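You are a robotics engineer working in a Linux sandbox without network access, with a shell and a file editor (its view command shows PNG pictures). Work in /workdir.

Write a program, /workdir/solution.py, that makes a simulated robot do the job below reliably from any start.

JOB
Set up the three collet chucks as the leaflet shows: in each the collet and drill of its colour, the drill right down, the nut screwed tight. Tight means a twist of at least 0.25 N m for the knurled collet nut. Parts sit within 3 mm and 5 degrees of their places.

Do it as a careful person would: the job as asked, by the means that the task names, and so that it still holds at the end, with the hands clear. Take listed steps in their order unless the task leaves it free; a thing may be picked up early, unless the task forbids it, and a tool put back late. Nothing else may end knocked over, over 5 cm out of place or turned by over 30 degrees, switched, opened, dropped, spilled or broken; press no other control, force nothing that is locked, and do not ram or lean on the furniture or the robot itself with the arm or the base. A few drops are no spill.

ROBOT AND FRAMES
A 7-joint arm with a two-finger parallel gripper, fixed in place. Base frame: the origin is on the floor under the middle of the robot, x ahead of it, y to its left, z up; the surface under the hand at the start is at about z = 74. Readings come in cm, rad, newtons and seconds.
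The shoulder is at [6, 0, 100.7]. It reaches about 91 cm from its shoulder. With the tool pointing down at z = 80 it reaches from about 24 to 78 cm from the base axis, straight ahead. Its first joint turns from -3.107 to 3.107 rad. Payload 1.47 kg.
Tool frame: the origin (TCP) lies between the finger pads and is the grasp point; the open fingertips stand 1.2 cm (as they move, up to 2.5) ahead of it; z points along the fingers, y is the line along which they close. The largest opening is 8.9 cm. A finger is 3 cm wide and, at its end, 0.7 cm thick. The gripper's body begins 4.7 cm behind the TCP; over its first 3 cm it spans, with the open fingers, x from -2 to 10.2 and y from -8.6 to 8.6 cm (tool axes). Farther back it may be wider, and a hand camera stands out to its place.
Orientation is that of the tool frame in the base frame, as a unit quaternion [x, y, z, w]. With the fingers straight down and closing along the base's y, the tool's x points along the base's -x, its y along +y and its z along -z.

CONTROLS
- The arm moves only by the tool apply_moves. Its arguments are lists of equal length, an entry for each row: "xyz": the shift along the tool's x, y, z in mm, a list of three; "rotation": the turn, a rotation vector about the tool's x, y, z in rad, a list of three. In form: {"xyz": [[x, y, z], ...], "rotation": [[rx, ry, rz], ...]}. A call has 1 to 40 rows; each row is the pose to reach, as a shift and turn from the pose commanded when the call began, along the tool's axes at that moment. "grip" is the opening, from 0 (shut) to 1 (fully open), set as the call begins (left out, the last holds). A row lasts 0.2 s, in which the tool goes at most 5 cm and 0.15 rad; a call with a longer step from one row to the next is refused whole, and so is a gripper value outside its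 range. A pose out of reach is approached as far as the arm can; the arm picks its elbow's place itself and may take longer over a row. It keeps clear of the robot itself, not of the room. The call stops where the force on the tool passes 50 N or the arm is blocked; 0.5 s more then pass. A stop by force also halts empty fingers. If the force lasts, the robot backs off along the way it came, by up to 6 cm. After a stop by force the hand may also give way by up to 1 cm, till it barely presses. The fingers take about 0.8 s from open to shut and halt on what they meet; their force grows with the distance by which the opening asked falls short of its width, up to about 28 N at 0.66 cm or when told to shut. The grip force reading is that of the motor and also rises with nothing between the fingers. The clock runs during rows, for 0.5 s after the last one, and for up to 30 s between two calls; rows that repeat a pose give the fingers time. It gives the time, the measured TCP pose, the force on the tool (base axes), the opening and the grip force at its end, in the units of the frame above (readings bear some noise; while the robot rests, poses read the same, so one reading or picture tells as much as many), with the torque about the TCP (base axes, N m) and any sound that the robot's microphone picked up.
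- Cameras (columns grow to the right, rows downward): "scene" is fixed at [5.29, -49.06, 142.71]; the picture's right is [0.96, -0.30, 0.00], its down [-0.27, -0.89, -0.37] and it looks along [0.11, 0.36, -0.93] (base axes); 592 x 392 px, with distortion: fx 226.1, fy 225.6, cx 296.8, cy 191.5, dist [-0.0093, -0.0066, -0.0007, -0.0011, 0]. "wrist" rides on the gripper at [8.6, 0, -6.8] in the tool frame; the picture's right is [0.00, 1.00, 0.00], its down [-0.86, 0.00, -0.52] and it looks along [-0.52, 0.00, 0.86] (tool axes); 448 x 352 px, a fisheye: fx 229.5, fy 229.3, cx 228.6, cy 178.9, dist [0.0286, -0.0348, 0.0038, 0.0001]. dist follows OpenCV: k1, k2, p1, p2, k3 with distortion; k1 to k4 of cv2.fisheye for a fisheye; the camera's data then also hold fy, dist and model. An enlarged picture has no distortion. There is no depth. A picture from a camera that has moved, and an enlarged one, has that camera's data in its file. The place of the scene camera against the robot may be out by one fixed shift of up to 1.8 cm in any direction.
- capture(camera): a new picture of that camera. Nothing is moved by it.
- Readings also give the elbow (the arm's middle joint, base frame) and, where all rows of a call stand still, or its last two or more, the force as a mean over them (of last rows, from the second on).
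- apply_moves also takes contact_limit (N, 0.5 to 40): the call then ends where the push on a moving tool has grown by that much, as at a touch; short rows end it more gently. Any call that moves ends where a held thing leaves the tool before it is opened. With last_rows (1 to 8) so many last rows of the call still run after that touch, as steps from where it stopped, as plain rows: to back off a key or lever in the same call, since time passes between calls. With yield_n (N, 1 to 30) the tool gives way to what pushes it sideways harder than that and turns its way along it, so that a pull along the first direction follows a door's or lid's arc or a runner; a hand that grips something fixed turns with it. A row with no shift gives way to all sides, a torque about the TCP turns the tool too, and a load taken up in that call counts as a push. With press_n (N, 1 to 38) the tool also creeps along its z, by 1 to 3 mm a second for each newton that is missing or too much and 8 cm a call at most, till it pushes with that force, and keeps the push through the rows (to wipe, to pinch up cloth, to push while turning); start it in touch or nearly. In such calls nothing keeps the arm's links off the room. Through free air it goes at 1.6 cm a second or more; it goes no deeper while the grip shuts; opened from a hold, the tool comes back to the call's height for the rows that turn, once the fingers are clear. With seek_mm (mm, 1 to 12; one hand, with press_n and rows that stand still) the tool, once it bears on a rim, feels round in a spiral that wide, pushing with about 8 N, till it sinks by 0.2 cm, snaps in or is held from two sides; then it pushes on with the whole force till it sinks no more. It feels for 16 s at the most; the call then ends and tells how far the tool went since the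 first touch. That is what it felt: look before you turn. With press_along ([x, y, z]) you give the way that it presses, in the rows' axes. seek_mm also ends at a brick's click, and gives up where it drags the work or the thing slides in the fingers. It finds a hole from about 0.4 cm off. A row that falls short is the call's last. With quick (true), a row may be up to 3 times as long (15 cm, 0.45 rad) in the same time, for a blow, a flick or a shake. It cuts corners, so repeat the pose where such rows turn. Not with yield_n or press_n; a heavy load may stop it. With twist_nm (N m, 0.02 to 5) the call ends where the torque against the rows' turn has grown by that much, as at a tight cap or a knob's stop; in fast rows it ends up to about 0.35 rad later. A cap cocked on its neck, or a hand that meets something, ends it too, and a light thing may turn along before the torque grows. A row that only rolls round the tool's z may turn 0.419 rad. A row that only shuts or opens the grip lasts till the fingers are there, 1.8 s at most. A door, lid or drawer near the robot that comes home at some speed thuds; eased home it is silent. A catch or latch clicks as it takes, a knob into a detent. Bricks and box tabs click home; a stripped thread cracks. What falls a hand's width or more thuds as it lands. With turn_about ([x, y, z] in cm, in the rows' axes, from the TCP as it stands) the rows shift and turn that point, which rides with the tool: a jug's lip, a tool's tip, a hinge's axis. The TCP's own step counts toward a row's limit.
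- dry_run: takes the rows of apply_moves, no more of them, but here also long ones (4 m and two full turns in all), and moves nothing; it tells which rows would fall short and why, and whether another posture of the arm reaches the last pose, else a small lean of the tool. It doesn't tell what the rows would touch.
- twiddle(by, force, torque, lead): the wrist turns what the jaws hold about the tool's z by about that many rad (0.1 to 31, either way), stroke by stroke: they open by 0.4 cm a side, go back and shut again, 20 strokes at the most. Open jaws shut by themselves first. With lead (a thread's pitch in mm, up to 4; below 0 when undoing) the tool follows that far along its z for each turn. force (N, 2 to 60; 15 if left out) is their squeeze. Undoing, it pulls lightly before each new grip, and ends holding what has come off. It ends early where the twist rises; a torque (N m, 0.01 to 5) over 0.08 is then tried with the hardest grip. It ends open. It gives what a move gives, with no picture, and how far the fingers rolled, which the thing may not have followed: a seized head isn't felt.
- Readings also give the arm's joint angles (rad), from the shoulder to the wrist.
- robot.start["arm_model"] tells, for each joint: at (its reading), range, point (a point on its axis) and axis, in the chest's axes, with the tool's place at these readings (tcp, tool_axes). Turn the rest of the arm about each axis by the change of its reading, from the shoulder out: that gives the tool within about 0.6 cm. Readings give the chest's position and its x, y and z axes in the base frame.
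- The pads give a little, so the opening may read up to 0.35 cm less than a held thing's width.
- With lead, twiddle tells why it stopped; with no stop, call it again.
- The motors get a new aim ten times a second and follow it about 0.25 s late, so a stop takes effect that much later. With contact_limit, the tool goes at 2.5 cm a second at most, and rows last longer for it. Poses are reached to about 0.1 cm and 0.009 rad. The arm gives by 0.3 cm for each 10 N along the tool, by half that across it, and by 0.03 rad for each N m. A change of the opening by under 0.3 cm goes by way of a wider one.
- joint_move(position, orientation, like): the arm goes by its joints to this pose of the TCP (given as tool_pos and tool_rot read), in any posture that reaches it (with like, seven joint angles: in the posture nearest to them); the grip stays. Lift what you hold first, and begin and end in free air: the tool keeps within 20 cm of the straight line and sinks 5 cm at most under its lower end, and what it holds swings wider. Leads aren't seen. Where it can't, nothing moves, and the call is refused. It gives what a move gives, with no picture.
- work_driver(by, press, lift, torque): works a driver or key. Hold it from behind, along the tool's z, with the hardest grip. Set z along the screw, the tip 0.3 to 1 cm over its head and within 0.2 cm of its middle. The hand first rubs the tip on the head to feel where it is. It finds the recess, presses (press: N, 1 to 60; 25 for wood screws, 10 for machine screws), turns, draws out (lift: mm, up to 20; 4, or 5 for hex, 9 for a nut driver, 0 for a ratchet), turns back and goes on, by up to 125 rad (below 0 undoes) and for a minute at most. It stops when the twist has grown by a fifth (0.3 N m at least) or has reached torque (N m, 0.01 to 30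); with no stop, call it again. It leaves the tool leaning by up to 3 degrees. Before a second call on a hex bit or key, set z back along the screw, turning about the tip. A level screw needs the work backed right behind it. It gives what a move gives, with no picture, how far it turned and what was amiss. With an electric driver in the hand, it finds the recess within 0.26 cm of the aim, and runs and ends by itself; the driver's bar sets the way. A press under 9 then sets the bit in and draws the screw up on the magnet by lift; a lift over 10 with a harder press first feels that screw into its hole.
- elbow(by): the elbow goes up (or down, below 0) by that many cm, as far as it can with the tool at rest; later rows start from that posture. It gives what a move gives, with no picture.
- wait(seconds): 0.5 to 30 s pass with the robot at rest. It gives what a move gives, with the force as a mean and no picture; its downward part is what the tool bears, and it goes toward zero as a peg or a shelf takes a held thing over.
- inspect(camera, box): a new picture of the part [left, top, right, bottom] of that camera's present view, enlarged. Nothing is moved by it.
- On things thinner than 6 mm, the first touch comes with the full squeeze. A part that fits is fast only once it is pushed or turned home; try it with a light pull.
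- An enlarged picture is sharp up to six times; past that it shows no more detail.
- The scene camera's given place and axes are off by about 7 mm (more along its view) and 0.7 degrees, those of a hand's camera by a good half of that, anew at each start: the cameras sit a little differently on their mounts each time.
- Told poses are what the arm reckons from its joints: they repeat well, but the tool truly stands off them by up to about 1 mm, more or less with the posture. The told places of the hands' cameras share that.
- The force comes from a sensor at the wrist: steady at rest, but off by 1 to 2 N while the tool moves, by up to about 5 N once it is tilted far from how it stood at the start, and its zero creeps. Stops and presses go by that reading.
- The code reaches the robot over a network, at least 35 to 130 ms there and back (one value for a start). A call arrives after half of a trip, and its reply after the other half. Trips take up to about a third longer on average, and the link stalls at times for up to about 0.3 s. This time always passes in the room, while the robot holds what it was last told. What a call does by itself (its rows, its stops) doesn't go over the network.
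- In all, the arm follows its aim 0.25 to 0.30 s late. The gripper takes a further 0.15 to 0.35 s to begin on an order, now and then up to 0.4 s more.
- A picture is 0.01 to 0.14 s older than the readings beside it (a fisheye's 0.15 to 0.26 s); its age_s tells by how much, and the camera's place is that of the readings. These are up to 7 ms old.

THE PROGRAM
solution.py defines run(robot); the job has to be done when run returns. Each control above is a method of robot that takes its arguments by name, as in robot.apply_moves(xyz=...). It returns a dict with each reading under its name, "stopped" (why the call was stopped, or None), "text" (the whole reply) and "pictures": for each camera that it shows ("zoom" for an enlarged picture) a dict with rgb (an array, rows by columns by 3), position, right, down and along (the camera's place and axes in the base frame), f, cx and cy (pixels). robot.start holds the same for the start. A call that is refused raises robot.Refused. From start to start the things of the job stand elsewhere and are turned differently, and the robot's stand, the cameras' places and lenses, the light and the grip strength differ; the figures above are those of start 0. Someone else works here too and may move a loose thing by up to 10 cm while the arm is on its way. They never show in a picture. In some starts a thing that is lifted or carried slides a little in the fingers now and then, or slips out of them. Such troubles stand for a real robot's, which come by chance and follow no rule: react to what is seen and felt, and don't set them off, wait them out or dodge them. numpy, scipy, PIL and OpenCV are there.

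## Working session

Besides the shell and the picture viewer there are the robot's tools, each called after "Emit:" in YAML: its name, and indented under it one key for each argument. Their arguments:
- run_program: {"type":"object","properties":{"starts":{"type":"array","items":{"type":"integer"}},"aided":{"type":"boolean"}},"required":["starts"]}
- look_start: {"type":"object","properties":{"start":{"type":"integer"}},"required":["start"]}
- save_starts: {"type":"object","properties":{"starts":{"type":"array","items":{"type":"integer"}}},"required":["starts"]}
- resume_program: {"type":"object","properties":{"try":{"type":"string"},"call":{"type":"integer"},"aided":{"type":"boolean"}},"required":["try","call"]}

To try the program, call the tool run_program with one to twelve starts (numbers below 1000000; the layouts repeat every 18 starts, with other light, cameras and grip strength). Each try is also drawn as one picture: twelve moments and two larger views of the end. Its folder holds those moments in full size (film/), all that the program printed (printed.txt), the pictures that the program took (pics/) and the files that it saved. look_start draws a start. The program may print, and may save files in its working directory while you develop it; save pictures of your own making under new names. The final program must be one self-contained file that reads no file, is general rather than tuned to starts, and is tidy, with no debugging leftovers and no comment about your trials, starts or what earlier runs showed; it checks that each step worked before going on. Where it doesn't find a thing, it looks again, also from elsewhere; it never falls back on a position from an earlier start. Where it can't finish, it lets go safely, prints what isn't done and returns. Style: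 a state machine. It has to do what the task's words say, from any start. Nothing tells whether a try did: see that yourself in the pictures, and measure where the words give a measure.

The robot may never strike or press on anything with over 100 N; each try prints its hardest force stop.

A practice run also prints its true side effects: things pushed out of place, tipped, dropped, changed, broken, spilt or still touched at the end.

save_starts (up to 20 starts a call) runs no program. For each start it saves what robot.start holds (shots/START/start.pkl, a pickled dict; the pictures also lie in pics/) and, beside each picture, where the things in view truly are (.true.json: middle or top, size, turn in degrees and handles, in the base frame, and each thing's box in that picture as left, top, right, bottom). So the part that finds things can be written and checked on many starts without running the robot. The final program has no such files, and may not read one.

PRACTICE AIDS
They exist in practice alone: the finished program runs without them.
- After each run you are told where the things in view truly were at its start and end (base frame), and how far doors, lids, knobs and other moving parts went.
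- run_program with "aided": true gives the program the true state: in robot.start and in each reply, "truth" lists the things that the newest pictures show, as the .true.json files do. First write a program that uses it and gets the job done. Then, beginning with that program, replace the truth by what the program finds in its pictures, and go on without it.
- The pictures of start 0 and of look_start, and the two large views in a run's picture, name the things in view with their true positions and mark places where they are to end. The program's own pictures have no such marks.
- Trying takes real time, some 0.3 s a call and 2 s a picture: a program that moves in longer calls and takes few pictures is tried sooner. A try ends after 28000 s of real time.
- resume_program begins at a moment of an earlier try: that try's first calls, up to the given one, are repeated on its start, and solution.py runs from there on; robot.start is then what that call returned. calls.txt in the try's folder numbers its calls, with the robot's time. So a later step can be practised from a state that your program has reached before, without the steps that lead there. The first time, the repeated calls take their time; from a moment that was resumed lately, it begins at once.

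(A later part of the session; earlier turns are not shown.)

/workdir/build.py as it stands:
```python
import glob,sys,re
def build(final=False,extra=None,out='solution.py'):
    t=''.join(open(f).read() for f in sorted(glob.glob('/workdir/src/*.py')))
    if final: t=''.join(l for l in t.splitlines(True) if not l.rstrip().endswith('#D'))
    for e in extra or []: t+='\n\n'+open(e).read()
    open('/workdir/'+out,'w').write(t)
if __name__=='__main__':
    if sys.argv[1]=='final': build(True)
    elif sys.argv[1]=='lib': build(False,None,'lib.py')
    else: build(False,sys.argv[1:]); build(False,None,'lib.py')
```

Emit:
run_program:
  starts: [48,49,50,51,52,53,1054,2055,30056,40057,500058,600059]

```text
start 48: the program ran to its end; ended at 919 s after 462 calls; force stops 0; side effects: none; picture: runs/030_start48/film.png
truly, at the start (base frame, cm): red-banded collet middle [43.1, -24.1, 76.0], turned -57.0 degrees; red-banded drill middle [0.3, -79.5, 79.3], turned -106.0 degrees; yellow-banded collet middle [52.6, -23.5, 76.0], turned 105.0 degrees; yellow-banded drill middle [3.3, -68.9, 79.9], turned -106.0 degrees; blue-banded collet middle [50.5, -43.3, 76.0], turned 112.0 degrees; blue-banded drill middle [1.8, -74.2, 80.4], turned -106.0 degrees; knurled collet nut middle [43.4, -57.9, 75.4], turned 163.0 degrees; knurled collet nut middle [58.4, -45.3, 75.4], turned 177.0 degrees; knurled collet nut middle [66.0, -36.2, 75.4], turned -149.0 degrees
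truly, at the end (base frame, cm): red-banded drill middle [35.2, -51.1, 85.9], turned -113.0 degrees; yellow-banded drill middle [29.7, -56.6, 86.5], turned -83.0 degrees; blue-banded collet middle [24.2, -62.1, 83.2], turned -122.0 degrees; blue-banded drill middle [24.2, -62.1, 87.0], turned -80.0 degrees; knurled collet nut middle [35.2, -51.1, 84.3], turned 132.0 degrees; knurled collet nut middle [29.7, -56.6, 84.3], turned 123.0 degrees; knurled collet nut middle [24.2, -62.1, 84.3], turned 153.0 degrees
The blue collet isn't in the fingers; looking for it again.
All three chucks are set up and tight.

start 49: the program ran to its end; ended at 1018 s after 517 calls; force stops 0; side effects: none; picture: runs/030_start49/film.png
truly, at the start (base frame, cm): red-banded collet middle [55.3, 21.1, 76.0], turned 33.0 degrees; red-banded drill middle [54.9, -45.1, 79.3], turned -127.0 degrees; yellow-banded collet middle [49.6, 33.6, 76.0], turned 162.0 degrees; yellow-banded drill middle [61.6, -36.3, 79.9], turned -127.0 degrees; blue-banded collet middle [41.9, 4.6, 76.0], turned 101.0 degrees; blue-banded drill middle [58.2, -40.7, 80.4], turned -127.0 degrees; knurled collet nut middle [70.8, -3.2, 75.4], turned -24.0 degrees; knurled collet nut middle [73.7, 4.6, 75.4], turned -51.0 degrees; knurled collet nut middle [75.0, 26.7, 75.4], turned -95.0 degrees
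truly, at the end (base frame, cm): red-banded drill middle [61.0, -1.3, 85.9], turned -99.0 degrees; yellow-banded collet middle [61.0, -9.0, 83.2], turned 126.0 degrees; yellow-banded drill middle [61.0, -9.0, 86.5], turned -103.0 degrees; blue-banded collet middle [61.0, -16.8, 83.2], turned 76.0 degrees; blue-banded drill middle [61.0, -16.8, 87.0], turned -106.0 degrees; knurled collet nut middle [61.0, -1.2, 84.3], turned -44.0 degrees; knurled collet nut middle [61.0, -9.0, 84.3], turned -84.0 degrees; knurled collet nut middle [61.0, -16.8, 84.3], turned 132.0 degrees
The nut isn't in the fingers; looking for it again.
The nut isn't in the fingers; looking for it again.
All three chucks are set up and tight.

start 50: the program ran to its end; ended at 846 s after 416 calls; force stops 0; side effects: none; picture: runs/030_start50/film.png
truly, at the start (base frame, cm): red-banded collet middle [56.7, 22.4, 76.0], turned -123.0 degrees; red-banded drill middle [47.0, -35.8, 79.3], turned -129.0 degrees; yellow-banded collet middle [50.4, 19.5, 76.0], turned 119.0 degrees; yellow-banded drill middle [54.0, -27.3, 79.9], turned -129.0 degrees; blue-banded collet middle [47.9, 6.5, 76.0], turned 33.0 degrees; blue-banded drill middle [50.5, -31.5, 80.4], turned -129.0 degrees; knurled collet nut middle [76.1, -2.3, 75.4], turned 20.0 degrees; knurled collet nut middle [67.4, 10.2, 75.4], turned -148.0 degrees; knurled collet nut middle [75.4, 18.1, 75.4], turned 105.0 degrees
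truly, at the end (base frame, cm): red-banded drill middle [61.0, -1.2, 85.9], turned -98.0 degrees; yellow-banded collet middle [61.0, -9.0, 83.2], turned 82.0 degrees; yellow-banded drill middle [61.0, -9.0, 86.5], turned -113.0 degrees; blue-banded collet middle [61.0, -16.8, 83.2], turned 17.0 degrees; blue-banded drill middle [61.0, -16.8, 87.0], turned -107.0 degrees; knurled collet nut middle [61.0, -9.0, 84.3], turned -12.0 degrees; knurled collet nut middle [61.0, -1.2, 84.3], turned 172.0 degrees; knurled collet nut middle [61.0, -16.8, 84.3], turned 165.0 degrees; drill stand middle [50.4, -31.4, 75.6], turned -130.0 degrees
The nut isn't in the fingers; looking for it again.
All three chucks are set up and tight.

start 51: the program ran to its end; ended at 818 s after 390 calls; force stops 0; side effects: none; picture: runs/030_start51/film.png
truly, at the start (base frame, cm): red-banded collet middle [47.3, 18.9, 76.0], turned -56.0 degrees; red-banded drill middle [47.6, -31.3, 79.3], turned -115.0 degrees; yellow-banded collet middle [42.3, 25.1, 76.0], turned -21.0 degrees; yellow-banded drill middle [52.2, -21.3, 79.9], turned -115.0 degrees; blue-banded collet middle [73.1, 8.0, 76.0], turned -11.0 degrees; blue-banded drill middle [49.9, -26.3, 80.4], turned -115.0 degrees; knurled collet nut middle [75.8, 15.7, 75.4], turned -177.0 degrees; knurled collet nut middle [59.0, 28.9, 75.4], turned 160.0 degrees; knurled collet nut middle [59.7, 41.6, 75.4], turned -62.0 degrees
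truly, at the end (base frame, cm): red-banded collet middle [61.0, 8.8, 83.2], turned -62.0 degrees; red-banded drill middle [61.0, 8.8, 85.9], turned -79.0 degrees; yellow-banded collet middle [61.0, 1.0, 83.2], turned -44.0 degrees; yellow-banded drill middle [61.0, 1.1, 86.5], turned -96.0 degrees; blue-banded collet middle [61.0, -6.8, 83.2], turned -18.0 degrees; blue-banded drill middle [61.0, -6.8, 87.0], turned -96.0 degrees; knurled collet nut middle [61.0, 8.8, 84.3], turned 161.0 degrees; knurled collet nut middle [61.0, 1.0, 84.3], turned 107.0 degrees; knurled collet nut middle [61.0, -6.8, 84.3], turned -128.0 degrees; drill stand middle [49.8, -26.2, 75.6], turned -115.0 degrees
All three chucks are set up and tight.

start 52: the program ran to its end; ended at 1290 s after 696 calls; force stops 0; side effects: none; picture: runs/030_start52/film.png
truly, at the start (base frame, cm): red-banded collet middle [43.7, 1.5, 76.0], turned -138.0 degrees; red-banded drill middle [56.3, -49.8, 79.3], turned -93.0 degrees; yellow-banded collet middle [39.2, 8.6, 76.0], turned -4.0 degrees; yellow-banded drill middle [56.9, -38.8, 79.9], turned -93.0 degrees; blue-banded collet middle [53.0, 0.7, 76.0], turned -164.0 degrees; blue-banded drill middle [56.6, -44.3, 80.4], turned -93.0 degrees; knurled collet nut middle [61.3, 5.4, 75.4], turned -72.0 degrees; knurled collet nut middle [74.8, 12.7, 75.4], turned 15.0 degrees; knurled collet nut middle [67.8, 23.3, 75.4], turned 117.0 degrees
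truly, at the end (base frame, cm): red-banded drill middle [61.0, -11.3, 85.9], turned -155.0 degrees; yellow-banded collet middle [61.0, -19.0, 83.2], turned -37.0 degrees; yellow-banded drill middle [61.0, -19.0, 86.5], turned -75.0 degrees; blue-banded collet middle [61.0, -26.8, 83.2], turned 172.0 degrees; blue-banded drill middle [61.0, -26.8, 87.0], turned -79.0 degrees; knurled collet nut middle [61.0, -11.2, 84.3], turned -113.0 degrees; knurled collet nut middle [61.0, -19.0, 84.3], turned -33.0 degrees; knurled collet nut middle [61.0, -26.8, 84.3], turned 82.0 degrees; drill stand middle [56.5, -44.3, 75.6], turned -94.0 degrees
The red collet isn't in the fingers; looking for it again.
The red collet isn't in the fingers; looking for it again.
The red drill isn't in the fingers; looking for it again.
The nut isn't in the fingers; looking for it again.
The nut isn't in the fingers; looking for it again.
The nut isn't in the fingers; looking for it again.
The nut isn't in the fingers; looking for it again.
All three chucks are set up and tight.

start 53: the program ran to its end; ended at 855 s after 417 calls; force stops 0; side effects: none; picture: runs/030_start53/film.png
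truly, at the start (base frame, cm): red-banded collet middle [49.3, 27.3, 76.0], turned 97.0 degrees; red-banded drill middle [76.3, -29.1, 79.3], turned -53.0 degrees; yellow-banded collet middle [63.0, 25.9, 76.0], turned 78.0 degrees; yellow-banded drill middle [69.8, -20.3, 79.9], turned -53.0 degrees; blue-banded collet middle [67.1, 19.9, 76.0], turned 174.0 degrees; blue-banded drill middle [73.0, -24.7, 80.4], turned -53.0 degrees; knurled collet nut middle [76.8, 4.4, 75.4], turned 115.0 degrees; knurled collet nut middle [84.0, 22.4, 75.4], turned 32.0 degrees; knurled collet nut middle [70.1, 27.7, 75.4], turned -81.0 degrees; drill stand middle [73.0, -24.7, 75.6], turned -53.0 degrees
truly, at the end (base frame, cm): red-banded collet middle [61.0, 8.8, 83.2], turned 73.0 degrees; red-banded drill middle [61.0, 8.8, 85.9], turned -6.0 degrees; yellow-banded collet middle [61.0, 1.0, 83.2], turned 57.0 degrees; yellow-banded drill middle [61.0, 1.0, 86.5], turned -42.0 degrees; blue-banded collet middle [61.0, -6.8, 83.2], turned 151.0 degrees; blue-banded drill middle [61.0, -6.8, 87.0], turned -44.0 degrees; knurled collet nut middle [61.0, 8.8, 84.3], turned 94.0 degrees; knurled collet nut middle [61.0, -6.8, 84.3], turned 108.0 degrees; knurled collet nut middle [61.0, 1.0, 84.3], turned -147.0 degrees
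All three chucks are set up and tight.

start 1054: the program ran to its end; ended at 862 s after 415 calls; force stops 0; side effects: none; picture: runs/030_start1054/film.png
truly, at the start (base frame, cm): red-banded collet middle [70.4, 6.1, 76.0], turned -42.0 degrees; red-banded drill middle [69.4, -48.7, 79.3], turned -77.0 degrees; yellow-banded collet middle [57.5, 25.6, 76.0], turned -89.0 degrees; yellow-banded drill middle [67.0, -38.0, 79.9], turned -77.0 degrees; blue-banded collet middle [49.1, -4.0, 76.0], turned 127.0 degrees; blue-banded drill middle [68.2, -43.4, 80.4], turned -77.0 degrees; knurled collet nut middle [72.1, -5.7, 75.4], turned 99.0 degrees; knurled collet nut middle [83.2, 2.7, 75.4], turned -90.0 degrees; knurled collet nut middle [70.6, 13.9, 75.4], turned -72.0 degrees
truly, at the end (base frame, cm): red-banded drill middle [61.0, -11.3, 85.9], turned -44.0 degrees; yellow-banded drill middle [61.0, -19.0, 86.5], turned -64.0 degrees; blue-banded collet middle [61.0, -26.8, 83.2], turned 113.0 degrees; blue-banded drill middle [60.9, -26.8, 87.0], turned -66.0 degrees; knurled collet nut middle [61.0, -11.2, 84.3], turned 73.0 degrees; knurled collet nut middle [61.0, -19.0, 84.3], turned -164.0 degrees; knurled collet nut middle [61.0, -26.8, 84.3], turned -135.0 degrees; drill stand middle [68.1, -43.3, 75.6], turned -77.0 degrees
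All three chucks are set up and tight.

start 2055: the program ran to its end; ended at 904 s after 447 calls; force stops 0; side effects: none; picture: runs/030_start2055/film.png
truly, at the start (base frame, cm): red-banded collet middle [64.1, 3.6, 76.0], turned 69.0 degrees; red-banded drill middle [47.9, -54.8, 79.3], turned -104.0 degrees; yellow-banded collet middle [48.7, 9.4, 76.0], turned 47.0 degrees; yellow-banded drill middle [50.6, -44.1, 79.9], turned -104.0 degrees; blue-banded collet middle [52.9, -4.0, 76.0], turned -112.0 degrees; blue-banded drill middle [49.2, -49.4, 80.4], turned -104.0 degrees; knurled collet nut middle [68.9, -2.2, 75.4], turned -100.0 degrees; knurled collet nut middle [76.9, 6.6, 75.4], turned 80.0 degrees; knurled collet nut middle [77.0, 18.1, 75.4], turned -126.0 degrees
truly, at the end (base frame, cm): red-banded drill middle [61.0, -11.3, 85.9], turned -60.0 degrees; yellow-banded collet middle [61.0, -19.0, 83.2], turned 16.0 degrees; yellow-banded drill middle [61.0, -19.0, 86.5], turned -86.0 degrees; blue-banded collet middle [61.0, -26.8, 83.2], turned -126.0 degrees; blue-banded drill middle [61.0, -26.9, 87.0], turned -84.0 degrees; knurled collet nut middle [61.0, -11.2, 84.3], turned -130.0 degrees; knurled collet nut middle [61.0, -19.0, 84.3], turned 35.0 degrees; knurled collet nut middle [61.0, -26.8, 84.3], turned 179.0 degrees; drill stand middle [49.1, -49.3, 75.6], turned -104.0 degrees
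All three chucks are set up and tight.

start 30056: the program ran to its end; ended at 1178 s after 680 calls; force stops 0; side effects: none; picture: runs/030_start30056/film.png
truly, at the start (base frame, cm): red-banded collet middle [56.8, 22.4, 76.0], turned -123.0 degrees; red-banded drill middle [47.0, -35.8, 79.3], turned -129.0 degrees; yellow-banded collet middle [50.4, 19.4, 76.0], turned 119.0 degrees; yellow-banded drill middle [54.0, -27.3, 79.9], turned -129.0 degrees; blue-banded collet middle [47.9, 6.5, 76.0], turned 33.0 degrees; blue-banded drill middle [50.5, -31.5, 80.4], turned -129.0 degrees; knurled collet nut middle [76.1, -2.4, 75.4], turned 20.0 degrees; knurled collet nut middle [67.4, 10.2, 75.4], turned -148.0 degrees; knurled collet nut middle [75.4, 18.1, 75.4], turned 105.0 degrees; drill stand middle [50.5, -31.5, 75.6], turned -129.0 degrees
truly, at the end (base frame, cm): red-banded drill middle [61.0, -1.3, 85.9], turned -93.0 degrees; yellow-banded collet middle [61.0, -9.0, 83.2], turned 85.0 degrees; yellow-banded drill middle [61.0, -9.0, 86.5], turned -167.0 degrees; blue-banded collet middle [61.0, -16.8, 83.2], turned 0.0 degrees; blue-banded drill middle [61.0, -16.8, 87.0], turned -115.0 degrees; knurled collet nut middle [61.0, -9.0, 84.3], turned -18.0 degrees; knurled collet nut middle [61.0, -1.2, 84.3], turned 172.0 degrees; knurled collet nut middle [61.0, -16.8, 84.3], turned 54.0 degrees; drill stand middle [50.5, -31.5, 75.6], turned -129.0 degrees
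The red collet isn't in the fingers; looking for it again.
The red collet isn't in the fingers; looking for it again.
The red collet isn't in the fingers; looking for it again.
The yellow drill isn't in the fingers; looking for it again.
The nut isn't in the fingers; looking for it again.
All three chucks are set up and tight.

start 40057: the program ran to its end; ended at 793 s after 379 calls; force stops 0; side effects: none; picture: runs/030_start40057/film.png
truly, at the start (base frame, cm): red-banded collet middle [51.8, 24.6, 76.0], turned 120.0 degrees; red-banded drill middle [56.7, -31.5, 79.3], turned -94.0 degrees; yellow-banded collet middle [47.4, 29.9, 76.0], turned -47.0 degrees; yellow-banded drill middle [57.5, -20.5, 79.9], turned -94.0 degrees; blue-banded collet middle [53.2, 18.4, 76.0], turned -56.0 degrees; blue-banded drill middle [57.1, -26.0, 80.4], turned -94.0 degrees; knurled collet nut middle [71.3, 3.7, 75.4], turned -45.0 degrees; knurled collet nut middle [69.7, 26.9, 75.4], turned 89.0 degrees; knurled collet nut middle [79.9, 34.5, 75.4], turned -79.0 degrees
truly, at the end (base frame, cm): red-banded collet middle [61.0, 8.8, 83.2], turned 105.0 degrees; red-banded drill middle [61.0, 8.8, 85.9], turned -63.0 degrees; yellow-banded collet middle [61.0, 1.0, 83.2], turned -74.0 degrees; yellow-banded drill middle [61.0, 1.0, 86.5], turned -75.0 degrees; blue-banded collet middle [61.0, -6.8, 83.2], turned -75.0 degrees; blue-banded drill middle [60.9, -6.8, 87.0], turned -70.0 degrees; knurled collet nut middle [61.0, 8.8, 84.3], turned -59.0 degrees; knurled collet nut middle [61.0, 1.0, 84.3], turned 51.0 degrees; knurled collet nut middle [61.0, -6.8, 84.3], turned -100.0 degrees; drill stand middle [57.2, -26.1, 75.6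], turned -94.0 degrees
All three chucks are set up and tight.

start 500058: the program ran to its end; ended at 1028 s after 544 calls; force stops 1, the hardest at 50 N; side effects: none; picture: runs/030_start500058/film.png
truly, at the start (base frame, cm): red-banded collet middle [36.6, -42.4, 76.0], turned 51.0 degrees; red-banded drill middle [7.9, -71.7, 79.3], turned -116.0 degrees; yellow-banded collet middle [50.7, -38.7, 76.0], turned 19.0 degrees; yellow-banded drill middle [12.8, -61.9, 79.9], turned -116.0 degrees; blue-banded collet middle [34.4, -47.5, 76.0], turned -54.0 degrees; blue-banded drill middle [10.3, -66.8, 80.4], turned -116.0 degrees; knurled collet nut middle [46.9, -61.2, 75.4], turned 89.0 degrees; knurled collet nut middle [51.3, -48.7, 75.4], turned 22.0 degrees; knurled collet nut middle [64.5, -35.3, 75.4], turned -102.0 degrees
truly, at the end (base frame, cm): red-banded drill middle [38.8, -54.6, 85.9], turned -85.0 degrees; yellow-banded collet middle [33.2, -60.1, 83.2], turned -11.0 degrees; yellow-banded drill middle [33.2, -60.2, 86.5], turned -101.0 degrees; blue-banded collet middle [27.7, -65.6, 83.2], turned -75.0 degrees; blue-banded drill middle [27.7, -65.6, 87.0], turned -94.0 degrees; knurled collet nut middle [38.7, -54.6, 84.3], turned 51.0 degrees; knurled collet nut middle [33.2, -60.1, 84.3], turned -25.0 degrees; knurled collet nut middle [27.7, -65.6, 84.3], turned 20.0 degrees; drill stand middle [10.4, -66.8, 75.6], turned -116.0 degrees
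The red collet isn't in the fingers; looking for it again.
The blue collet isn't in the fingers; looking for it again.
The nut isn't in the fingers; looking for it again.
All three chucks are set up and tight.

start 600059: the program ran to its end; ended at 856 s after 405 calls; force stops 0; side effects: none; picture: runs/030_start600059/film.png
truly, at the start (base frame, cm): red-banded collet middle [57.8, -33.8, 76.0], turned 8.0 degrees; red-banded drill middle [12.7, -78.1, 79.3], turned -117.0 degrees; yellow-banded collet middle [56.9, -18.8, 76.0], turned 41.0 degrees; yellow-banded drill middle [17.8, -68.4, 79.9], turned -117.0 degrees; blue-banded collet middle [43.8, -28.2, 76.0], turned 39.0 degrees; blue-banded drill middle [15.2, -73.3, 80.4], turned -117.0 degrees; knurled collet nut middle [55.7, -40.4, 75.4], turned -59.0 degrees; knurled collet nut middle [69.2, -41.0, 75.4], turned 16.0 degrees; knurled collet nut middle [67.0, -32.5, 75.4], turned -153.0 degrees
truly, at the end (base frame, cm): red-banded drill middle [42.2, -44.0, 85.9], turned -62.0 degrees; yellow-banded drill middle [36.8, -49.6, 86.5], turned -90.0 degrees; blue-banded collet middle [31.3, -55.0, 83.2], turned 14.0 degrees; blue-banded drill middle [31.3, -55.0, 87.0], turned -104.0 degrees; knurled collet nut middle [42.3, -44.0, 84.3], turned -92.0 degrees; knurled collet nut middle [36.8, -49.5, 84.3], turned -56.0 degrees; knurled collet nut middle [31.3, -55.0, 84.3], turned 158.0 degrees
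All three chucks are set up and tight.
```

```bash
cd /workdir; ls runs/030_start500058; head -5 runs/030_start500058/calls.txt; grep -n -i "force\|stop" runs/030_start500058/calls.txt | head -40
```

```text
calls.txt
film
film.png
pics
printed.txt
solution.py
1 1.1 s wait
2 1.1 s capture
3 1.3 s capture
4 1.4 s capture
5 3.6 s joint_move
```

View /workdir/runs/030_start500058/film.png

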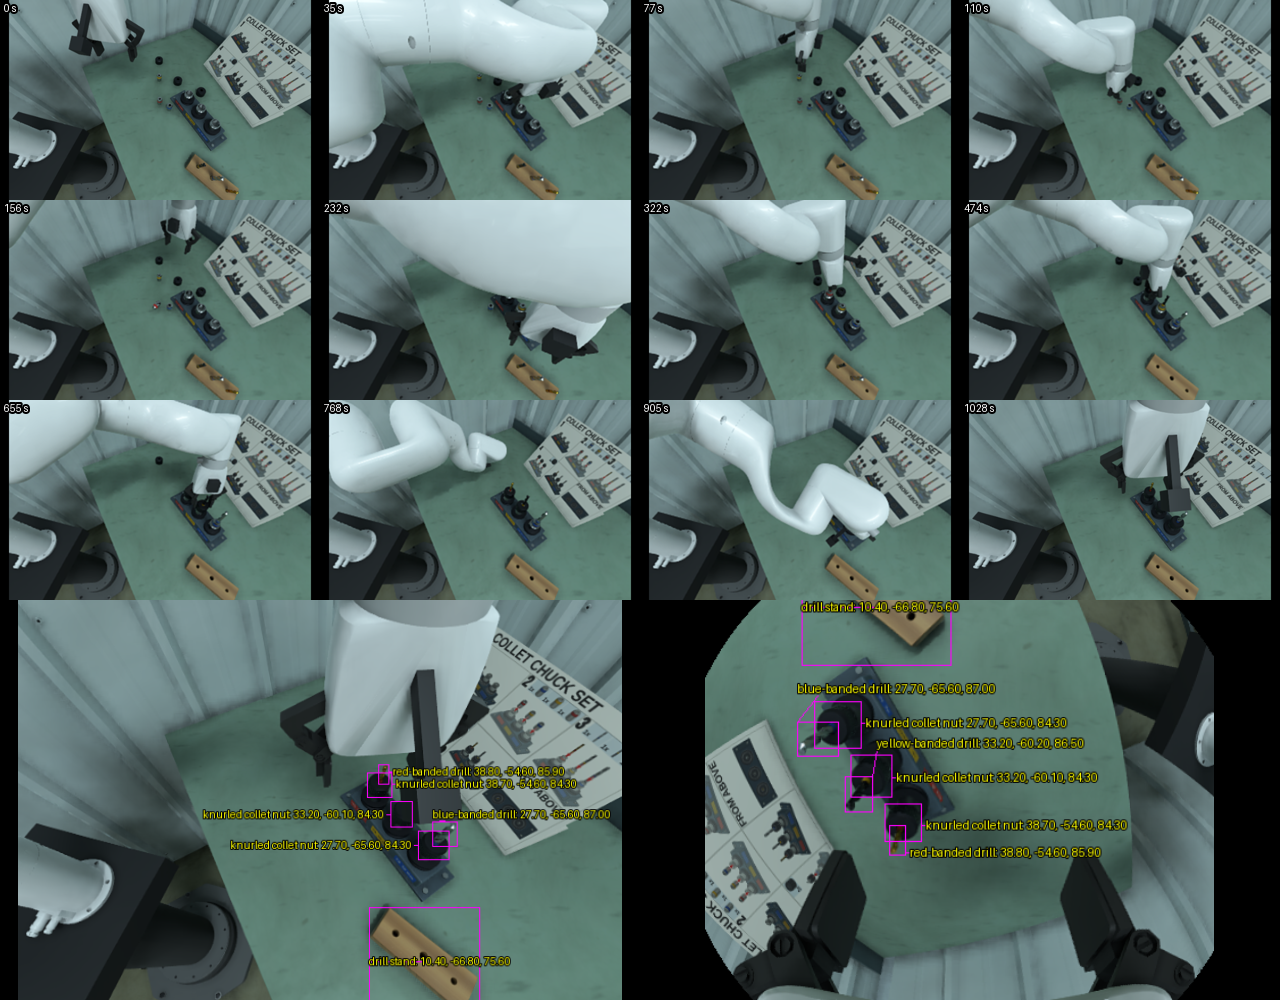

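```bash
cd /workdir && cp solution.py final_v1.py && cat dev.py && cat an.sh sh.sh && python3 build.py dev.py && wc -l solution.py
```

```text
import pickle,time,traceback
def run(robot):
    np.set_printoptions(suppress=True,precision=3,linewidth=200)
    log=[];f=open('dbg.txt','w');truth={};t0=time.time();J=[]
    def out(*a):
        t=DBG[1].get('t',0) if len(DBG)>1 else 0
        print('%6.1f p%d'%(t,len(log)-1),*a,file=f,flush=True)
        if a[0] in State.__members__ and J and J[0].cell:
            j=J[0];c=j.cell
            states.append(dict(state=a[0],npic=len(log),t=t,aim=j.arm.aim,joints=j.arm.joints,plate=c.plate,stand=c.stand,leaflet=c.leaflet,bench=c.bench and (c.bench.frame,c.bench.half),parts=[(p.frame,p.chuck and c.chucks.index(p.chuck)) for p in c.parts],plan=j.plan and dict(part=c.parts.index(j.plan.part),grip=j.plan.grip,pick=j.plan.pick,place=j.plan.place,opening=j.plan.opening)))
    states=[];DBG[0]=out
    orig=View.__init__
    def init(self,picture,hand,opening,mount=np.eye(4),tone=None):
        orig(self,picture,hand,opening,mount,tone);log.append(dict(pic=picture,hand=hand,w=opening))
    View.__init__=init
    try:
        J.append(Job(robot));J[0].run()
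    except Exception as e:
        out(traceback.format_exc());print('EXC',repr(e)[:200])
    out('real %.0f cpu %.0f'%(time.time()-t0,time.process_time()))
    for l in log: l['pic']=dict(l['pic'],rgb=cv2.imencode('.png',l['pic']['rgb'])[1])
    pickle.dump(dict(log=log,states=states,M=J[0].eyes.mount,tone=J[0].eyes.tone,start={k:v for k,v in robot.start.items() if k!='pictures'}),open('log.pkl','wb'))
#!/bin/bash
for r in runs/$1*/; do echo "== $r $(tail -1 $r/dbg.txt | sed 's/  */ /g')"; sed -e 's/  */ /g; s/\[ /[/g' $r/dbg.txt | awk '/GRASP/{p=$4" "$5} /LOST/{print $0,p; l=1} l&&/ fit .*q 0.[5-9]/{print; l=0} /sought|redirect|NO PLAN|passed its|blocked|reach|crack/{print $0,p} /(confirm|pregrasp|inhand).*q (0.[0-4]|-)/{print $0,p}' | cut -c1-120; done
#!/bin/bash
# sh.sh RUN from to : compact debug
sed -e 's/stopped in row [0-9]*: the force on the tool changed.*/touch/' -e 's/; the commanded pose.*//' -e 's/  */ /g' -e 's/\[ /[/g' runs/$1/dbg.txt | grep -v -E '! touch|CARRY|PLACE|CHECK|CHOOSE' | awk -v a=$2 -v b=$3 '$1>=a && $1<=b' | cut -c1-${4:-150}
2001 solution.py
```

Emit:
run_program:
  starts: [500058,52,30056]

```text
start 500058: the program ran to its end; ended at 902 s after 447 calls; force stops 0; side effects: none; picture: runs/031_start500058/film.png
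truly, at the start (base frame, cm): red-banded collet middle [36.6, -42.4, 76.0], turned 51.0 degrees; red-banded drill middle [7.9, -71.7, 79.3], turned -116.0 degrees; yellow-banded collet middle [50.7, -38.7, 76.0], turned 19.0 degrees; yellow-banded drill middle [12.8, -61.9, 79.9], turned -116.0 degrees; blue-banded collet middle [34.4, -47.5, 76.0], turned -54.0 degrees; blue-banded drill middle [10.3, -66.8, 80.4], turned -116.0 degrees; knurled collet nut middle [46.9, -61.2, 75.4], turned 89.0 degrees; knurled collet nut middle [51.3, -48.7, 75.4], turned 22.0 degrees; knurled collet nut middle [64.5, -35.3, 75.4], turned -102.0 degrees
truly, at the end (base frame, cm): red-banded drill middle [38.7, -54.6, 85.9], turned -81.0 degrees; yellow-banded collet middle [33.2, -60.1, 83.2], turned -2.0 degrees; yellow-banded drill middle [33.3, -60.2, 86.5], turned -106.0 degrees; blue-banded collet middle [27.7, -65.6, 83.2], turned -74.0 degrees; blue-banded drill middle [27.8, -65.6, 87.0], turned -94.0 degrees; knurled collet nut middle [33.2, -60.1, 84.3], turned 58.0 degrees; knurled collet nut middle [38.7, -54.6, 84.3], turned -78.0 degrees; knurled collet nut middle [27.7, -65.6, 84.3], turned -168.0 degrees; drill stand middle [10.3, -66.8, 75.6], turned -116.0 degrees
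The nut isn't in the fingers; looking for it again.
All three chucks are set up and tight.

start 52: the program ran to its end; ended at 1106 s after 595 calls; force stops 0; side effects: none; picture: runs/031_start52/film.png
truly, at the start (base frame, cm): red-banded collet middle [43.7, 1.5, 76.0], turned -138.0 degrees; red-banded drill middle [56.3, -49.8, 79.3], turned -93.0 degrees; yellow-banded collet middle [39.2, 8.6, 76.0], turned -4.0 degrees; yellow-banded drill middle [56.9, -38.8, 79.9], turned -93.0 degrees; blue-banded collet middle [53.0, 0.7, 76.0], turned -164.0 degrees; blue-banded drill middle [56.6, -44.3, 80.4], turned -93.0 degrees; knurled collet nut middle [61.3, 5.4, 75.4], turned -72.0 degrees; knurled collet nut middle [74.8, 12.7, 75.4], turned 15.0 degrees; knurled collet nut middle [67.8, 23.3, 75.4], turned 117.0 degrees
truly, at the end (base frame, cm): red-banded drill middle [61.1, -11.2, 85.9], turned -57.0 degrees; yellow-banded collet middle [61.0, -19.0, 83.2], turned -45.0 degrees; yellow-banded drill middle [61.0, -19.0, 86.5], turned -69.0 degrees; blue-banded collet middle [61.0, -26.8, 83.2], turned 180.0 degrees; blue-banded drill middle [61.0, -26.8, 87.0], turned -76.0 degrees; knurled collet nut middle [61.0, -11.2, 84.3], turned -103.0 degrees; knurled collet nut middle [61.0, -26.8, 84.3], turned 165.0 degrees; knurled collet nut middle [61.0, -19.0, 84.3], turned 59.0 degrees; drill stand middle [56.4, -44.2, 75.6], turned -93.0 degrees
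The nut isn't in the fingers; looking for it again.
The nut isn't in the fingers; looking for it again.
The nut isn't in the fingers; looking for it again.
All three chucks are set up and tight.

start 30056: the program ran to its end; ended at 1042 s after 566 calls; force stops 0; side effects: none; picture: runs/031_start30056/film.png
truly, at the start (base frame, cm): red-banded collet middle [56.8, 22.4, 76.0], turned -123.0 degrees; red-banded drill middle [47.0, -35.8, 79.3], turned -129.0 degrees; yellow-banded collet middle [50.4, 19.4, 76.0], turned 119.0 degrees; yellow-banded drill middle [54.0, -27.3, 79.9], turned -129.0 degrees; blue-banded collet middle [47.9, 6.5, 76.0], turned 33.0 degrees; blue-banded drill middle [50.5, -31.5, 80.4], turned -129.0 degrees; knurled collet nut middle [76.1, -2.4, 75.4], turned 20.0 degrees; knurled collet nut middle [67.4, 10.2, 75.4], turned -148.0 degrees; knurled collet nut middle [75.4, 18.1, 75.4], turned 105.0 degrees; drill stand middle [50.5, -31.5, 75.6], turned -129.0 degrees
truly, at the end (base frame, cm): red-banded drill middle [61.0, -1.2, 85.9], turned -85.0 degrees; yellow-banded collet middle [61.0, -9.0, 83.2], turned 88.0 degrees; yellow-banded drill middle [61.0, -9.0, 86.5], turned -119.0 degrees; blue-banded collet middle [61.0, -16.8, 83.2], turned 165.0 degrees; blue-banded drill middle [61.0, -16.8, 87.0], turned -126.0 degrees; knurled collet nut middle [61.0, -9.0, 84.3], turned -7.0 degrees; knurled collet nut middle [61.0, -1.2, 84.3], turned -176.0 degrees; knurled collet nut middle [61.0, -16.8, 84.3], turned 165.0 degrees; drill stand middle [50.5, -31.5, 75.6], turned -129.0 degrees
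The blue collet isn't in the fingers; looking for it again.
The yellow drill isn't in the fingers; looking for it again.
The blue drill isn't in the fingers; looking for it again.
The nut isn't in the fingers; looking for it again.
All three chucks are set up and tight.
```

```bash
cd /workdir && python3 - <<'E'
L=[l.split() for l in open('runs/030_start500058/calls.txt')]
ab={'apply_moves':'m','wait':'w','capture':'C','inspect':'I','joint_move':'J'}
t0=0;out=[];p=0
for l in L:
    n,t,k=int(l[0]),float(l[1]),l[3]
    if k in('capture','inspect'):
        p+=1; out.append(f"[{ab[k]}{p}@{n},{t:.0f}s]")
    elif k!='wait': out.append(f"{ab[k] if k!='apply_moves' else ''}{t-t0:.1f}")
    t0=t
print(' '.join(out))
E
ls runs/030_start500058/pics | grep png | tail -5; ls runs/030_start500058/pics | grep -c png
```

```text
[C1@2,1s] [C2@3,1s] [C3@4,1s] J2.2 [C4@7,5s] 1.4 [C5@10,7s] 2.0 [C6@13,10s] 4.1 [I7@16,16s] 2.9 [I8@19,20s] 2.6 [I9@22,23s] 4.1 [I10@25,28s] 2.1 [I11@28,32s] 3.4 [I12@31,36s] 3.3 [I13@34,41s] 1.5 [I14@37,43s] 7.4 [C15@40,52s] 2.3 [C16@43,55s] 2.2 [C17@46,58s] 2.3 J2.5 3.0 [C18@51,67s] 2.1 [I19@54,70s] 2.3 [I20@57,74s] 3.4 [I21@60,78s] 2.0 [I22@63,82s] 5.2 [I23@66,88s] 2.3 [I24@69,91s] 2.6 [I25@72,95s] 2.4 [I26@75,98s] 2.9 [I27@78,102s] 1.9 [I28@81,105s] 5.2 [I29@84,112s] 3.1 1.4 1.9 1.4 1.0 1.5 [I30@92,123s] 1.1 [I31@95,125s] 2.5 [I32@98,129s] 1.4 [I33@101,131s] 1.6 [I34@104,134s] 2.0 [I35@107,137s] 2.0 [I36@110,140s] 1.2 [I37@113,142s] 3.0 [C38@116,147s] 1.5 [C39@119,149s] 2.8 [C40@122,153s] 3.2 [C41@125,158s] 2.3 [I42@128,161s] 1.7 [I43@131,164s] 6.9 [I44@134,172s] 3.2 1.2 5.6 [I45@139,183s] 2.8 1.6 1.2 2.4 [I46@145,192s] 3.6 [I47@148,197s] 3.2 1.1 4.8 [I48@153,207s] 2.9 2.2 1.0 1.4 [I49@159,215s] 4.2 [I50@162,221s] 3.1 1.4 2.2 1.4 1.0 2.0 [I51@170,233s]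 1.7 [I52@173,236s] 1.2 [I53@176,238s] 2.8 [I54@179,242s] 2.1 [I55@182,245s] 2.2 [I56@185,248s] 3.9 [C57@188,254s] 2.5 [C58@191,257s] 2.2 [C59@194,261s] 4.5 [C60@197,266s] 1.3 [I61@200,269s] 2.8 [I62@203,272s] 6.5 [I63@206,280s] 3.2 1.4 4.2 [I64@211,290s] 2.9 2.0 1.0 2.0 [I65@217,299s] 5.5 [I66@220,306s] 4.1 1.4 6.0 [I67@225,318s] 4.1 1.2 1.0 2.2 [I68@231,328s] 4.3 [I69@234,333s] 4.0 1.2 3.8 [I70@239,343s] 4.2 1.3 1.1 2.2 [I71@245,353s] 3.4 [I72@248,358s] 3.2 1.2 3.4 [I73@253,367s] 4.2 1.2 1.1 2.0 [I74@259,376s] 27.2 [I75@262,405s] 3.1 1.8 2.9 [I76@267,414s] 5.2 1.2 1.0 2.8 [I77@273,425s] 5.6 3.6 1.7 4.8 2.2 5.0 1.9 4.8 1.9 5.0 1.7 4.9 1.2 5.0 1.7 4.9 2.1 5.0 1.9 5.0 1.6 5.0 1.9 4.8 1.2 5.2 1.7 4.8 1.2 5.0 2.0 4.8 1.7 5.0 1.7 4.8 1.6 5.0 1.8 1.0 0.8 0.8 0.8 0.8 1.4 1.8 1.0 6.2 [I78@323,571s] 3.2 1.7 6.6 [I79@328,584s] 5.6 1.2 1.2 1.4 [I80@334,594s] 3.4 4.2 1.8 3.0 1.4 3.2 1.9 3.0 1.2 3.2 1.7 3.0 1.2 3.2 1.8 3.0 1.2 3.2 1.8 3.0 1.1 3.3 1.9 3.0 1.4 3.4 1.7 3.0 1.6 3.2 1.9 3.0 1.3 3.2 1.7 3.0 1.3 3.1 1.8 3.0 1.7 3.2 2.0 3.0 1.2 3.3 1.9 3.0 1.2 3.2 1.8 3.0 1.4 3.2 1.9 3.0 1.2 3.4 1.9 3.0 1.2 3.3 1.8 3.3 1.2 3.2 1.9 0.8 1.2 1.0 1.2 4.8 [I81@408,764s] 3.3 1.8 4.9 1.6 1.0 2.0 [C82@416,780s] 1.5 [C83@419,783s] 2.0 [C84@422,786s] 3.6 [C85@425,790s] 1.4 [I86@428,793s] 1.6 [I87@431,796s] 5.5 [I88@434,802s] 3.3 1.9 6.6 [I89@439,815s] 6.2 1.2 1.2 2.5 [I90@445,827s] 6.6 4.6 2.3 2.6 1.2 2.8 2.0 2.6 1.4 2.8 1.9 2.6 1.2 2.8 1.7 2.6 1.2 3.0 1.7 3.5 1.9 2.8 1.8 2.6 1.2 2.8 1.9 2.6 1.6 2.8 1.9 2.6 1.2 2.8 2.0 2.6 1.4 2.8 2.0 2.6 1.1 2.9 1.7 2.6 1.2 3.0 1.7 2.6 1.2 3.0 1.9 2.6 1.6 2.8 1.9 2.6 1.3 3.7 1.7 2.6 2.4 2.9 1.9 2.6 1.2 2.8 2.0 0.8 0.8 0.7 0.8 0.8 0.8 0.8 0.8 0.8 0.8 1.2 2.8 2.0 2.6 1.2 2.9 2.0 2.7 1.2 2.8 1.8 0.8 0.9 1.6 0.8 0.8 0.8 2.5 2.0 1.4 1.7 J1.5
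476_zoom.png
479_zoom.png
482_zoom.png
488_zoom.png
494_zoom.png
92
```

```bash
cd /workdir && cat > solution.py <<'E'
def run(robot):
    s=robot.start
    print(s['t'], s['stopped'], s['tool_pos'], s['contact_force'], s['width'])
E
```

```text
(no output)
```

Emit:
resume_program:
  try: "runs/030_start500058"
  call: 407

```text
start 500058: the program ran to its end; ended at 764 s after 0 calls; force stops 0; side effects: none; picture: runs/032_start500058/film.png
truly, at the start (base frame, cm): red-banded collet middle [36.6, -42.4, 76.0], turned 51.0 degrees; red-banded drill middle [7.9, -71.7, 79.3], turned -116.0 degrees; yellow-banded collet middle [50.7, -38.7, 76.0], turned 19.0 degrees; yellow-banded drill middle [12.8, -61.9, 79.9], turned -116.0 degrees; blue-banded collet middle [34.4, -47.5, 76.0], turned -54.0 degrees; blue-banded drill middle [10.3, -66.8, 80.4], turned -116.0 degrees; knurled collet nut middle [46.9, -61.2, 75.4], turned 89.0 degrees; knurled collet nut middle [51.3, -48.7, 75.4], turned 22.0 degrees; knurled collet nut middle [64.5, -35.3, 75.4], turned -102.0 degrees
truly, at the end (base frame, cm): red-banded drill middle [38.8, -54.6, 85.9], turned -85.0 degrees; yellow-banded drill middle [33.2, -60.2, 86.5], turned -101.0 degrees; blue-banded collet middle [27.7, -65.6, 83.2], turned -75.0 degrees; blue-banded drill middle [27.7, -65.6, 87.0], turned -94.0 degrees; knurled collet nut middle [38.7, -54.6, 84.3], turned 51.0 degrees; knurled collet nut middle [33.2, -60.1, 84.3], turned -25.0 degrees; knurled collet nut middle [64.5, -35.3, 75.4], turned -102.0 degrees
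764.3 None [64.02, -35.67, 82.07] [-0.5, -0.2, 1.4] 5.98
```

Emit:
resume_program:
  try: "runs/030_start500058"
  call: 411

```text
start 500058: the program ran to its end; ended at 776 s after 0 calls; force stops 0; side effects: collet nut2 is still touched; picture: runs/033_start500058/film.png
truly, at the start (base frame, cm): red-banded collet middle [36.6, -42.4, 76.0], turned 51.0 degrees; red-banded drill middle [7.9, -71.7, 79.3], turned -116.0 degrees; yellow-banded collet middle [50.7, -38.7, 76.0], turned 19.0 degrees; yellow-banded drill middle [12.8, -61.9, 79.9], turned -116.0 degrees; blue-banded collet middle [34.4, -47.5, 76.0], turned -54.0 degrees; blue-banded drill middle [10.3, -66.8, 80.4], turned -116.0 degrees; knurled collet nut middle [46.9, -61.2, 75.4], turned 89.0 degrees; knurled collet nut middle [51.3, -48.7, 75.4], turned 22.0 degrees; knurled collet nut middle [64.5, -35.3, 75.4], turned -102.0 degrees
truly, at the end (base frame, cm): red-banded drill middle [38.8, -54.6, 85.9], turned -85.0 degrees; yellow-banded drill middle [33.2, -60.2, 86.5], turned -101.0 degrees; blue-banded collet middle [27.7, -65.6, 83.2], turned -75.0 degrees; blue-banded drill middle [27.7, -65.6, 87.0], turned -94.0 degrees; knurled collet nut middle [38.7, -54.6, 84.3], turned 51.0 degrees; knurled collet nut middle [33.2, -60.1, 84.3], turned -25.0 degrees; knurled collet nut middle [27.6, -65.6, 95.6], turned -142.0 degrees; drill stand middle [10.4, -66.8, 75.6], turned -116.0 degrees; leaflet middle [56.4, -81.2, 87.3], turned -147.0 degrees
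775.6 None [27.14, -65.61, 97.11] [-2.4, -0.6, 0.7] 4.57
```

```bash
cd /workdir && sed -n 405,418p runs/030_start500058/calls.txt; ls runs/032_start500058; wc -l runs/032_start500058/calls.txt
```

```text
405 758.4 s apply_moves
406 763.2 s apply_moves
407 764.3 s wait
408 764.3 s inspect
409 767.6 s apply_moves
410 769.4 s apply_moves
411 774.3 s apply_moves
412 775.9 s apply_moves
413 776.9 s apply_moves
414 778.9 s apply_moves
415 780.0 s wait
416 780.0 s capture
417 781.5 s apply_moves
418 782.5 s wait
calls.txt
film
film.png
printed.txt
solution.py
407 runs/032_start500058/calls.txt
```

Emit:
resume_program:
  try: "runs/030_start500058"
  call: 544

```text
start 500058: the program ran to its end; ended at 1029 s after 0 calls; force stops 0; side effects: none; picture: runs/034_start500058/film.png
truly, at the start (base frame, cm): red-banded collet middle [36.6, -42.4, 76.0], turned 51.0 degrees; red-banded drill middle [7.9, -71.7, 79.3], turned -116.0 degrees; yellow-banded collet middle [50.7, -38.7, 76.0], turned 19.0 degrees; yellow-banded drill middle [12.8, -61.9, 79.9], turned -116.0 degrees; blue-banded collet middle [34.4, -47.5, 76.0], turned -54.0 degrees; blue-banded drill middle [10.3, -66.8, 80.4], turned -116.0 degrees; knurled collet nut middle [46.9, -61.2, 75.4], turned 89.0 degrees; knurled collet nut middle [51.3, -48.7, 75.4], turned 22.0 degrees; knurled collet nut middle [64.5, -35.3, 75.4], turned -102.0 degrees
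truly, at the end (base frame, cm): red-banded drill middle [38.8, -54.6, 85.9], turned -85.0 degrees; yellow-banded drill middle [33.2, -60.2, 86.5], turned -101.0 degrees; blue-banded collet middle [27.7, -65.6, 83.2], turned -75.0 degrees; blue-banded drill middle [27.7, -65.6, 87.0], turned -94.0 degrees; knurled collet nut middle [38.7, -54.6, 84.3], turned 51.0 degrees; knurled collet nut middle [33.2, -60.1, 84.3], turned -25.0 degrees; knurled collet nut middle [29.9, -48.1, 75.4], turned -135.0 degrees; drill stand middle [10.4, -66.8, 75.6], turned -116.0 degrees
1028.9 None [24.14, -50.93, 106.98] [0.4, -0.3, -0.5] 8.89
```

```bash
cd /workdir; ls runs/030_start500058/pics | grep png | tr '\n' ' '; ls runs/030_start500058/film; diff <(head -411 runs/030_start500058/calls.txt) runs/033_start500058/calls.txt | head -20
```

```text
000_scene.png 000_wrist.png 002_wrist.png 003_scene.png 004_wrist.png 007_wrist.png 011_wrist.png 014_wrist.png 018_zoom.png 022_zoom.png 025_zoom.png 029_zoom.png 032_zoom.png 036_zoom.png 040_zoom.png 043_zoom.png 047_wrist.png 050_wrist.png 054_wrist.png 060_wrist.png 064_zoom.png 067_zoom.png 071_zoom.png 074_zoom.png 078_zoom.png 081_zoom.png 085_zoom.png 088_zoom.png 092_zoom.png 095_zoom.png 099_zoom.png 108_zoom.png 112_zoom.png 115_zoom.png 118_zoom.png 122_zoom.png 125_zoom.png 129_zoom.png 132_zoom.png 135_wrist.png 139_wrist.png 142_wrist.png 146_wrist.png 149_zoom.png 152_zoom.png 156_zoom.png 162_zoom.png 169_zoom.png 172_zoom.png 178_zoom.png 184_zoom.png 188_zoom.png 197_zoom.png 200_zoom.png 203_zoom.png 206_zoom.png 210_zoom.png 213_zoom.png 216_wrist.png 220_wrist.png 223_wrist.png 226_wrist.png 229_zoom.png 233_zoom.png 236_zoom.png 242_zoom.png 248_zoom.png 252_zoom.png 257_zoom.png 264_zoom.png 267_zoom.png 273_zoom.png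 279_zoom.png 282_zoom.png 288_zoom.png 294_zoom.png 298_zoom.png 303_zoom.png 309_zoom.png 365_zoom.png 370_zoom.png 377_zoom.png 455_zoom.png 464_wrist.png 467_wrist.png 470_wrist.png 473_wrist.png 476_zoom.png 479_zoom.png 482_zoom.png 488_zoom.png 494_zoom.png 00_0s.png
01_35s.png
02_77s.png
03_110s.png
04_156s.png
05_232s.png
06_322s.png
07_474s.png
08_655s.png
09_768s.png
10_905s.png
11_1028s.png
411c411
< 411 774.3 s apply_moves
---
> 411 775.6 s apply_moves
```

```bash
cd /workdir && python3 -c "
import cv2,numpy as np
a=[cv2.imread('runs/030_start500058/film/'+f) for f in ('08_655s.png','09_768s.png','10_905s.png')]
cv2.imwrite('pics/m.png',np.hstack(a))"; ./an.sh 031; python3 t18.py '031*'; cat t18.py; grep -n "dbg" src/60_job.py | sed -n 1,40p
```

```text
== runs/031_start30056/ 1042.3 p110 real 657 cpu 71
 171.5 p40 LOST 0.0 [78. -0. 161.] blue collet
 210.8 p52 fit blue collet [524.8 -169.8 754. ] [-0.07 -1. -0. ] q 0.84 True
 315.2 p62 LOST 0.0 [-0. 0. 238.] yellow drill
 356.6 p75 fit yellow drill [584.7 396.5 746. ] [-0.93 0.37 -0. ] q 0.77 True
 402.9 p79 LOST 0.0 [76. -3. 246.] blue drill
 444.3 p91 fit blue drill [521.7 -166.4 741. ] [-0. 0. 1.] q 0.82 True
 835.1 p101 LOST 60.0 [-267. 149. 44.] nut 
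 856.7 p107 fit nut [754.6 182.7 741. ] [-0. 0. 1.] q 0.82 True
== runs/031_start500058/  902.0 p61 real 628 cpu 108
 652.0 p52 LOST 0.0 [-390. -72. 88.] nut 
 674.9 p58 fit nut [645.2 -315.9 737.7] [-0.02 -0.02 1. ] q 0.85 True
== runs/031_start52/ 1105.9 p107 real 704 cpu 68
 150.9 p37 pregrasp [-0.1 0.3 -0. ] q 0.00 yellow collet
 153.9 p38 confirm yellow collet [-0.6 0.3 -0. ] q 0.00 yellow collet
 157.1 p39 confirm yellow collet [1.6 0.5 -0.1] q 0.00 yellow collet
 496.4 p71 LOST 0.0 [-326. -69. 87.] nut 
 526.7 p78 fit nut [768.2 150.3 767.4] [-0.01 0.01 -1. ] q 0.88 True
 781.2 p85 LOST 0.0 [93. -92. 198.] nut 
 805.4 p91 fit nut [456.9 -330.1 768.5] [-0. 0. -1.] q 0.88 True
 845.5 p95 LOST 0.0 [92. -112. 97.] nut 
 875.6 p101 fit nut [392.3 -370.8 768.5] [-0. 0. -1.] q 0.88 True
031_start30056 red [-35.3 -43.4] -0.44 8.8 22 fz [ 0 -1  0  0] z -0.7 xy 1.3 19.5 [0.   0.38 0.29 0.23 0.55]
031_start30056 yellow [-32.7 -54.5] -0.33 3.8 12 fz [0 0 0 0 0 0 0] z 0.5 xy 1.2 19.3 [0.   0.36 0.49]
031_start30056 blue [-44.5 -63.4] -0.44 8.5 16 fz [1 0 0 0 0] z -0.1 xy 1.1 19.2 [0.   0.51]
031_start500058 red [ -0.  -42.4] 0.0 4.5 21 fz [0 0 0 0 0] z 0.2 xy 0.6 19.3 [0.   0.42 0.61]
031_start500058 yellow [-33.  -54.3] -0.33 3.8 12 fz [0 0 0 0 0 0 0] z 0.1 xy 1.2 19.4 [0.   0.16 0.31 0.51]
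031_start500058 blue [-44.3 -63.6] -0.44 8.5 10 fz [0 1 1 1 1 1 1 1] z 0.8 xy 1.4 19.3 [0.   0.05 0.05 0.07 0.07 0.11 0.11 0.06 0.14 0.21 0.3  0.25 0.39 0.59]
031_start52 red [-31.  -43.7] -0.44 6.9 20 fz [ 0 -1 -1 -1 -1] z 0.0 xy 0.7 19.2 [0.   0.46]
031_start52 yellow [-32.8 -54.4] -0.33 3.8 11 fz [-1 -1 -1 -1  0 -1 -1] z 0.1 xy 1.5 19.2 [0.   0.47]
031_start52 blue [-44.6 -63.4] -0.44 8.5 12 fz [-1 -1 -1 -1 -1 -1 -1] z -0.2 xy 1.0 19.8 [0.   0.45 0.67]
from off import *
import re,sys,glob
for r in sorted(glob.glob('runs/'+sys.argv[1])):
    import pickle
    D=pickle.load(open(r+'/log.pkl','rb'));rims=rims_of(D['states'][-1]['plate']);cur=None;out=[]
    for l in open(r+'/dbg.txt'):
        A=[np.array(a.split(),float) for a in re.findall(r'\[([-0-9. e]*)\]',l)]
        if ' stroke ' in l:
            h=from_coords(A[0]);i=norm(rims-origin(h)).argmin();tip=rims[i]+Z*(DRILL_SIZES[COLOURS[i]][1]-24)
            cur=dict(n=COLOURS[i],tip=local(h,tip)[[0,2]].round(1),tilt=round(np.arcsin(h[2,0]),2),gap=l.split()[-1],steps=l.split()[3],f=[],z=[],xy=[],tw=0,t=0);out.append(cur)
        elif 'turned back' in l: cur['f'].append(A[0][2]);cur['z'].append(A[1][2]);cur['xy'].append(norm(A[1][:2]))
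        elif 'turned' in l: cur['t']=l.split()[3];cur['tw']=A[1]
    for c in out: print(r[5:],c['n'],c['tip'],c['tilt'],c['gap'],c['steps'],'fz',np.round(c['f'][::3]+c['f'][-1:]).astype(int),'z %.1f xy %.1f'%(c['z'][-1],max(c['xy'])),c['t'],c['tw'])
38:                dbg(state.name, self.plan.part if self.plan and state.value > 6 else "")  #D
138:        dbg("cal", len(sightings), "%.2f" % miss, origin(cell.plate).round(1), origin(eyes.mount).round(1))  #D
161:                dbg("  confirm", str(part), (origin(frame) - origin(part.frame)).round(1), "q %.2f" % quality)  #D
171:        dbg("  examine", spot.round())  #D
247:        dbg("  NO PLAN")  #D
282:        dbg("  LOST", round(self.arm.opening, 1), local(self.cell.plate, origin(self.arm.hand)).round())  #D
296:        dbg("  pregrasp", (origin(frame) - origin(part.frame)).round(1), "q %.2f" % quality)  #D
307:        dbg("  gripped", round(arm.opening, 1), arm.force, (origin(arm.hand) - origin(pick)).round(1))  #D
337:        dbg("  inhand", (origin(frame) - origin(expected)).round(1), (axis(frame) - axis(expected)).round(3), "q %.2f" % shape.quality([view], frame))  #D
352:            dbg("  redirect", other and (other.chuck is not None, to_coords(other.place).round(2)))  #D
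357:        dbg("  down", (origin(arm.hand) - origin(plan.place)).round(1), arm.force, round(arm.opening, 1))  #D
360:            dbg("  sought", (origin(arm.hand) - origin(plan.place)).round(1), arm.force, round(arm.opening, 1))  #D
411:        dbg("  turned %.1f" % chuck.turned, arm.force, "%.2f" % zero, np.round(twists, 2), round(arm.opening, 1), (origin(arm.hand) - origin(rows[step])).round(1))  #D
414:        dbg("  turned back", arm.force, (origin(arm.hand) - origin(chuck.on_thread(stroke)[0])).round(1))  #D
```

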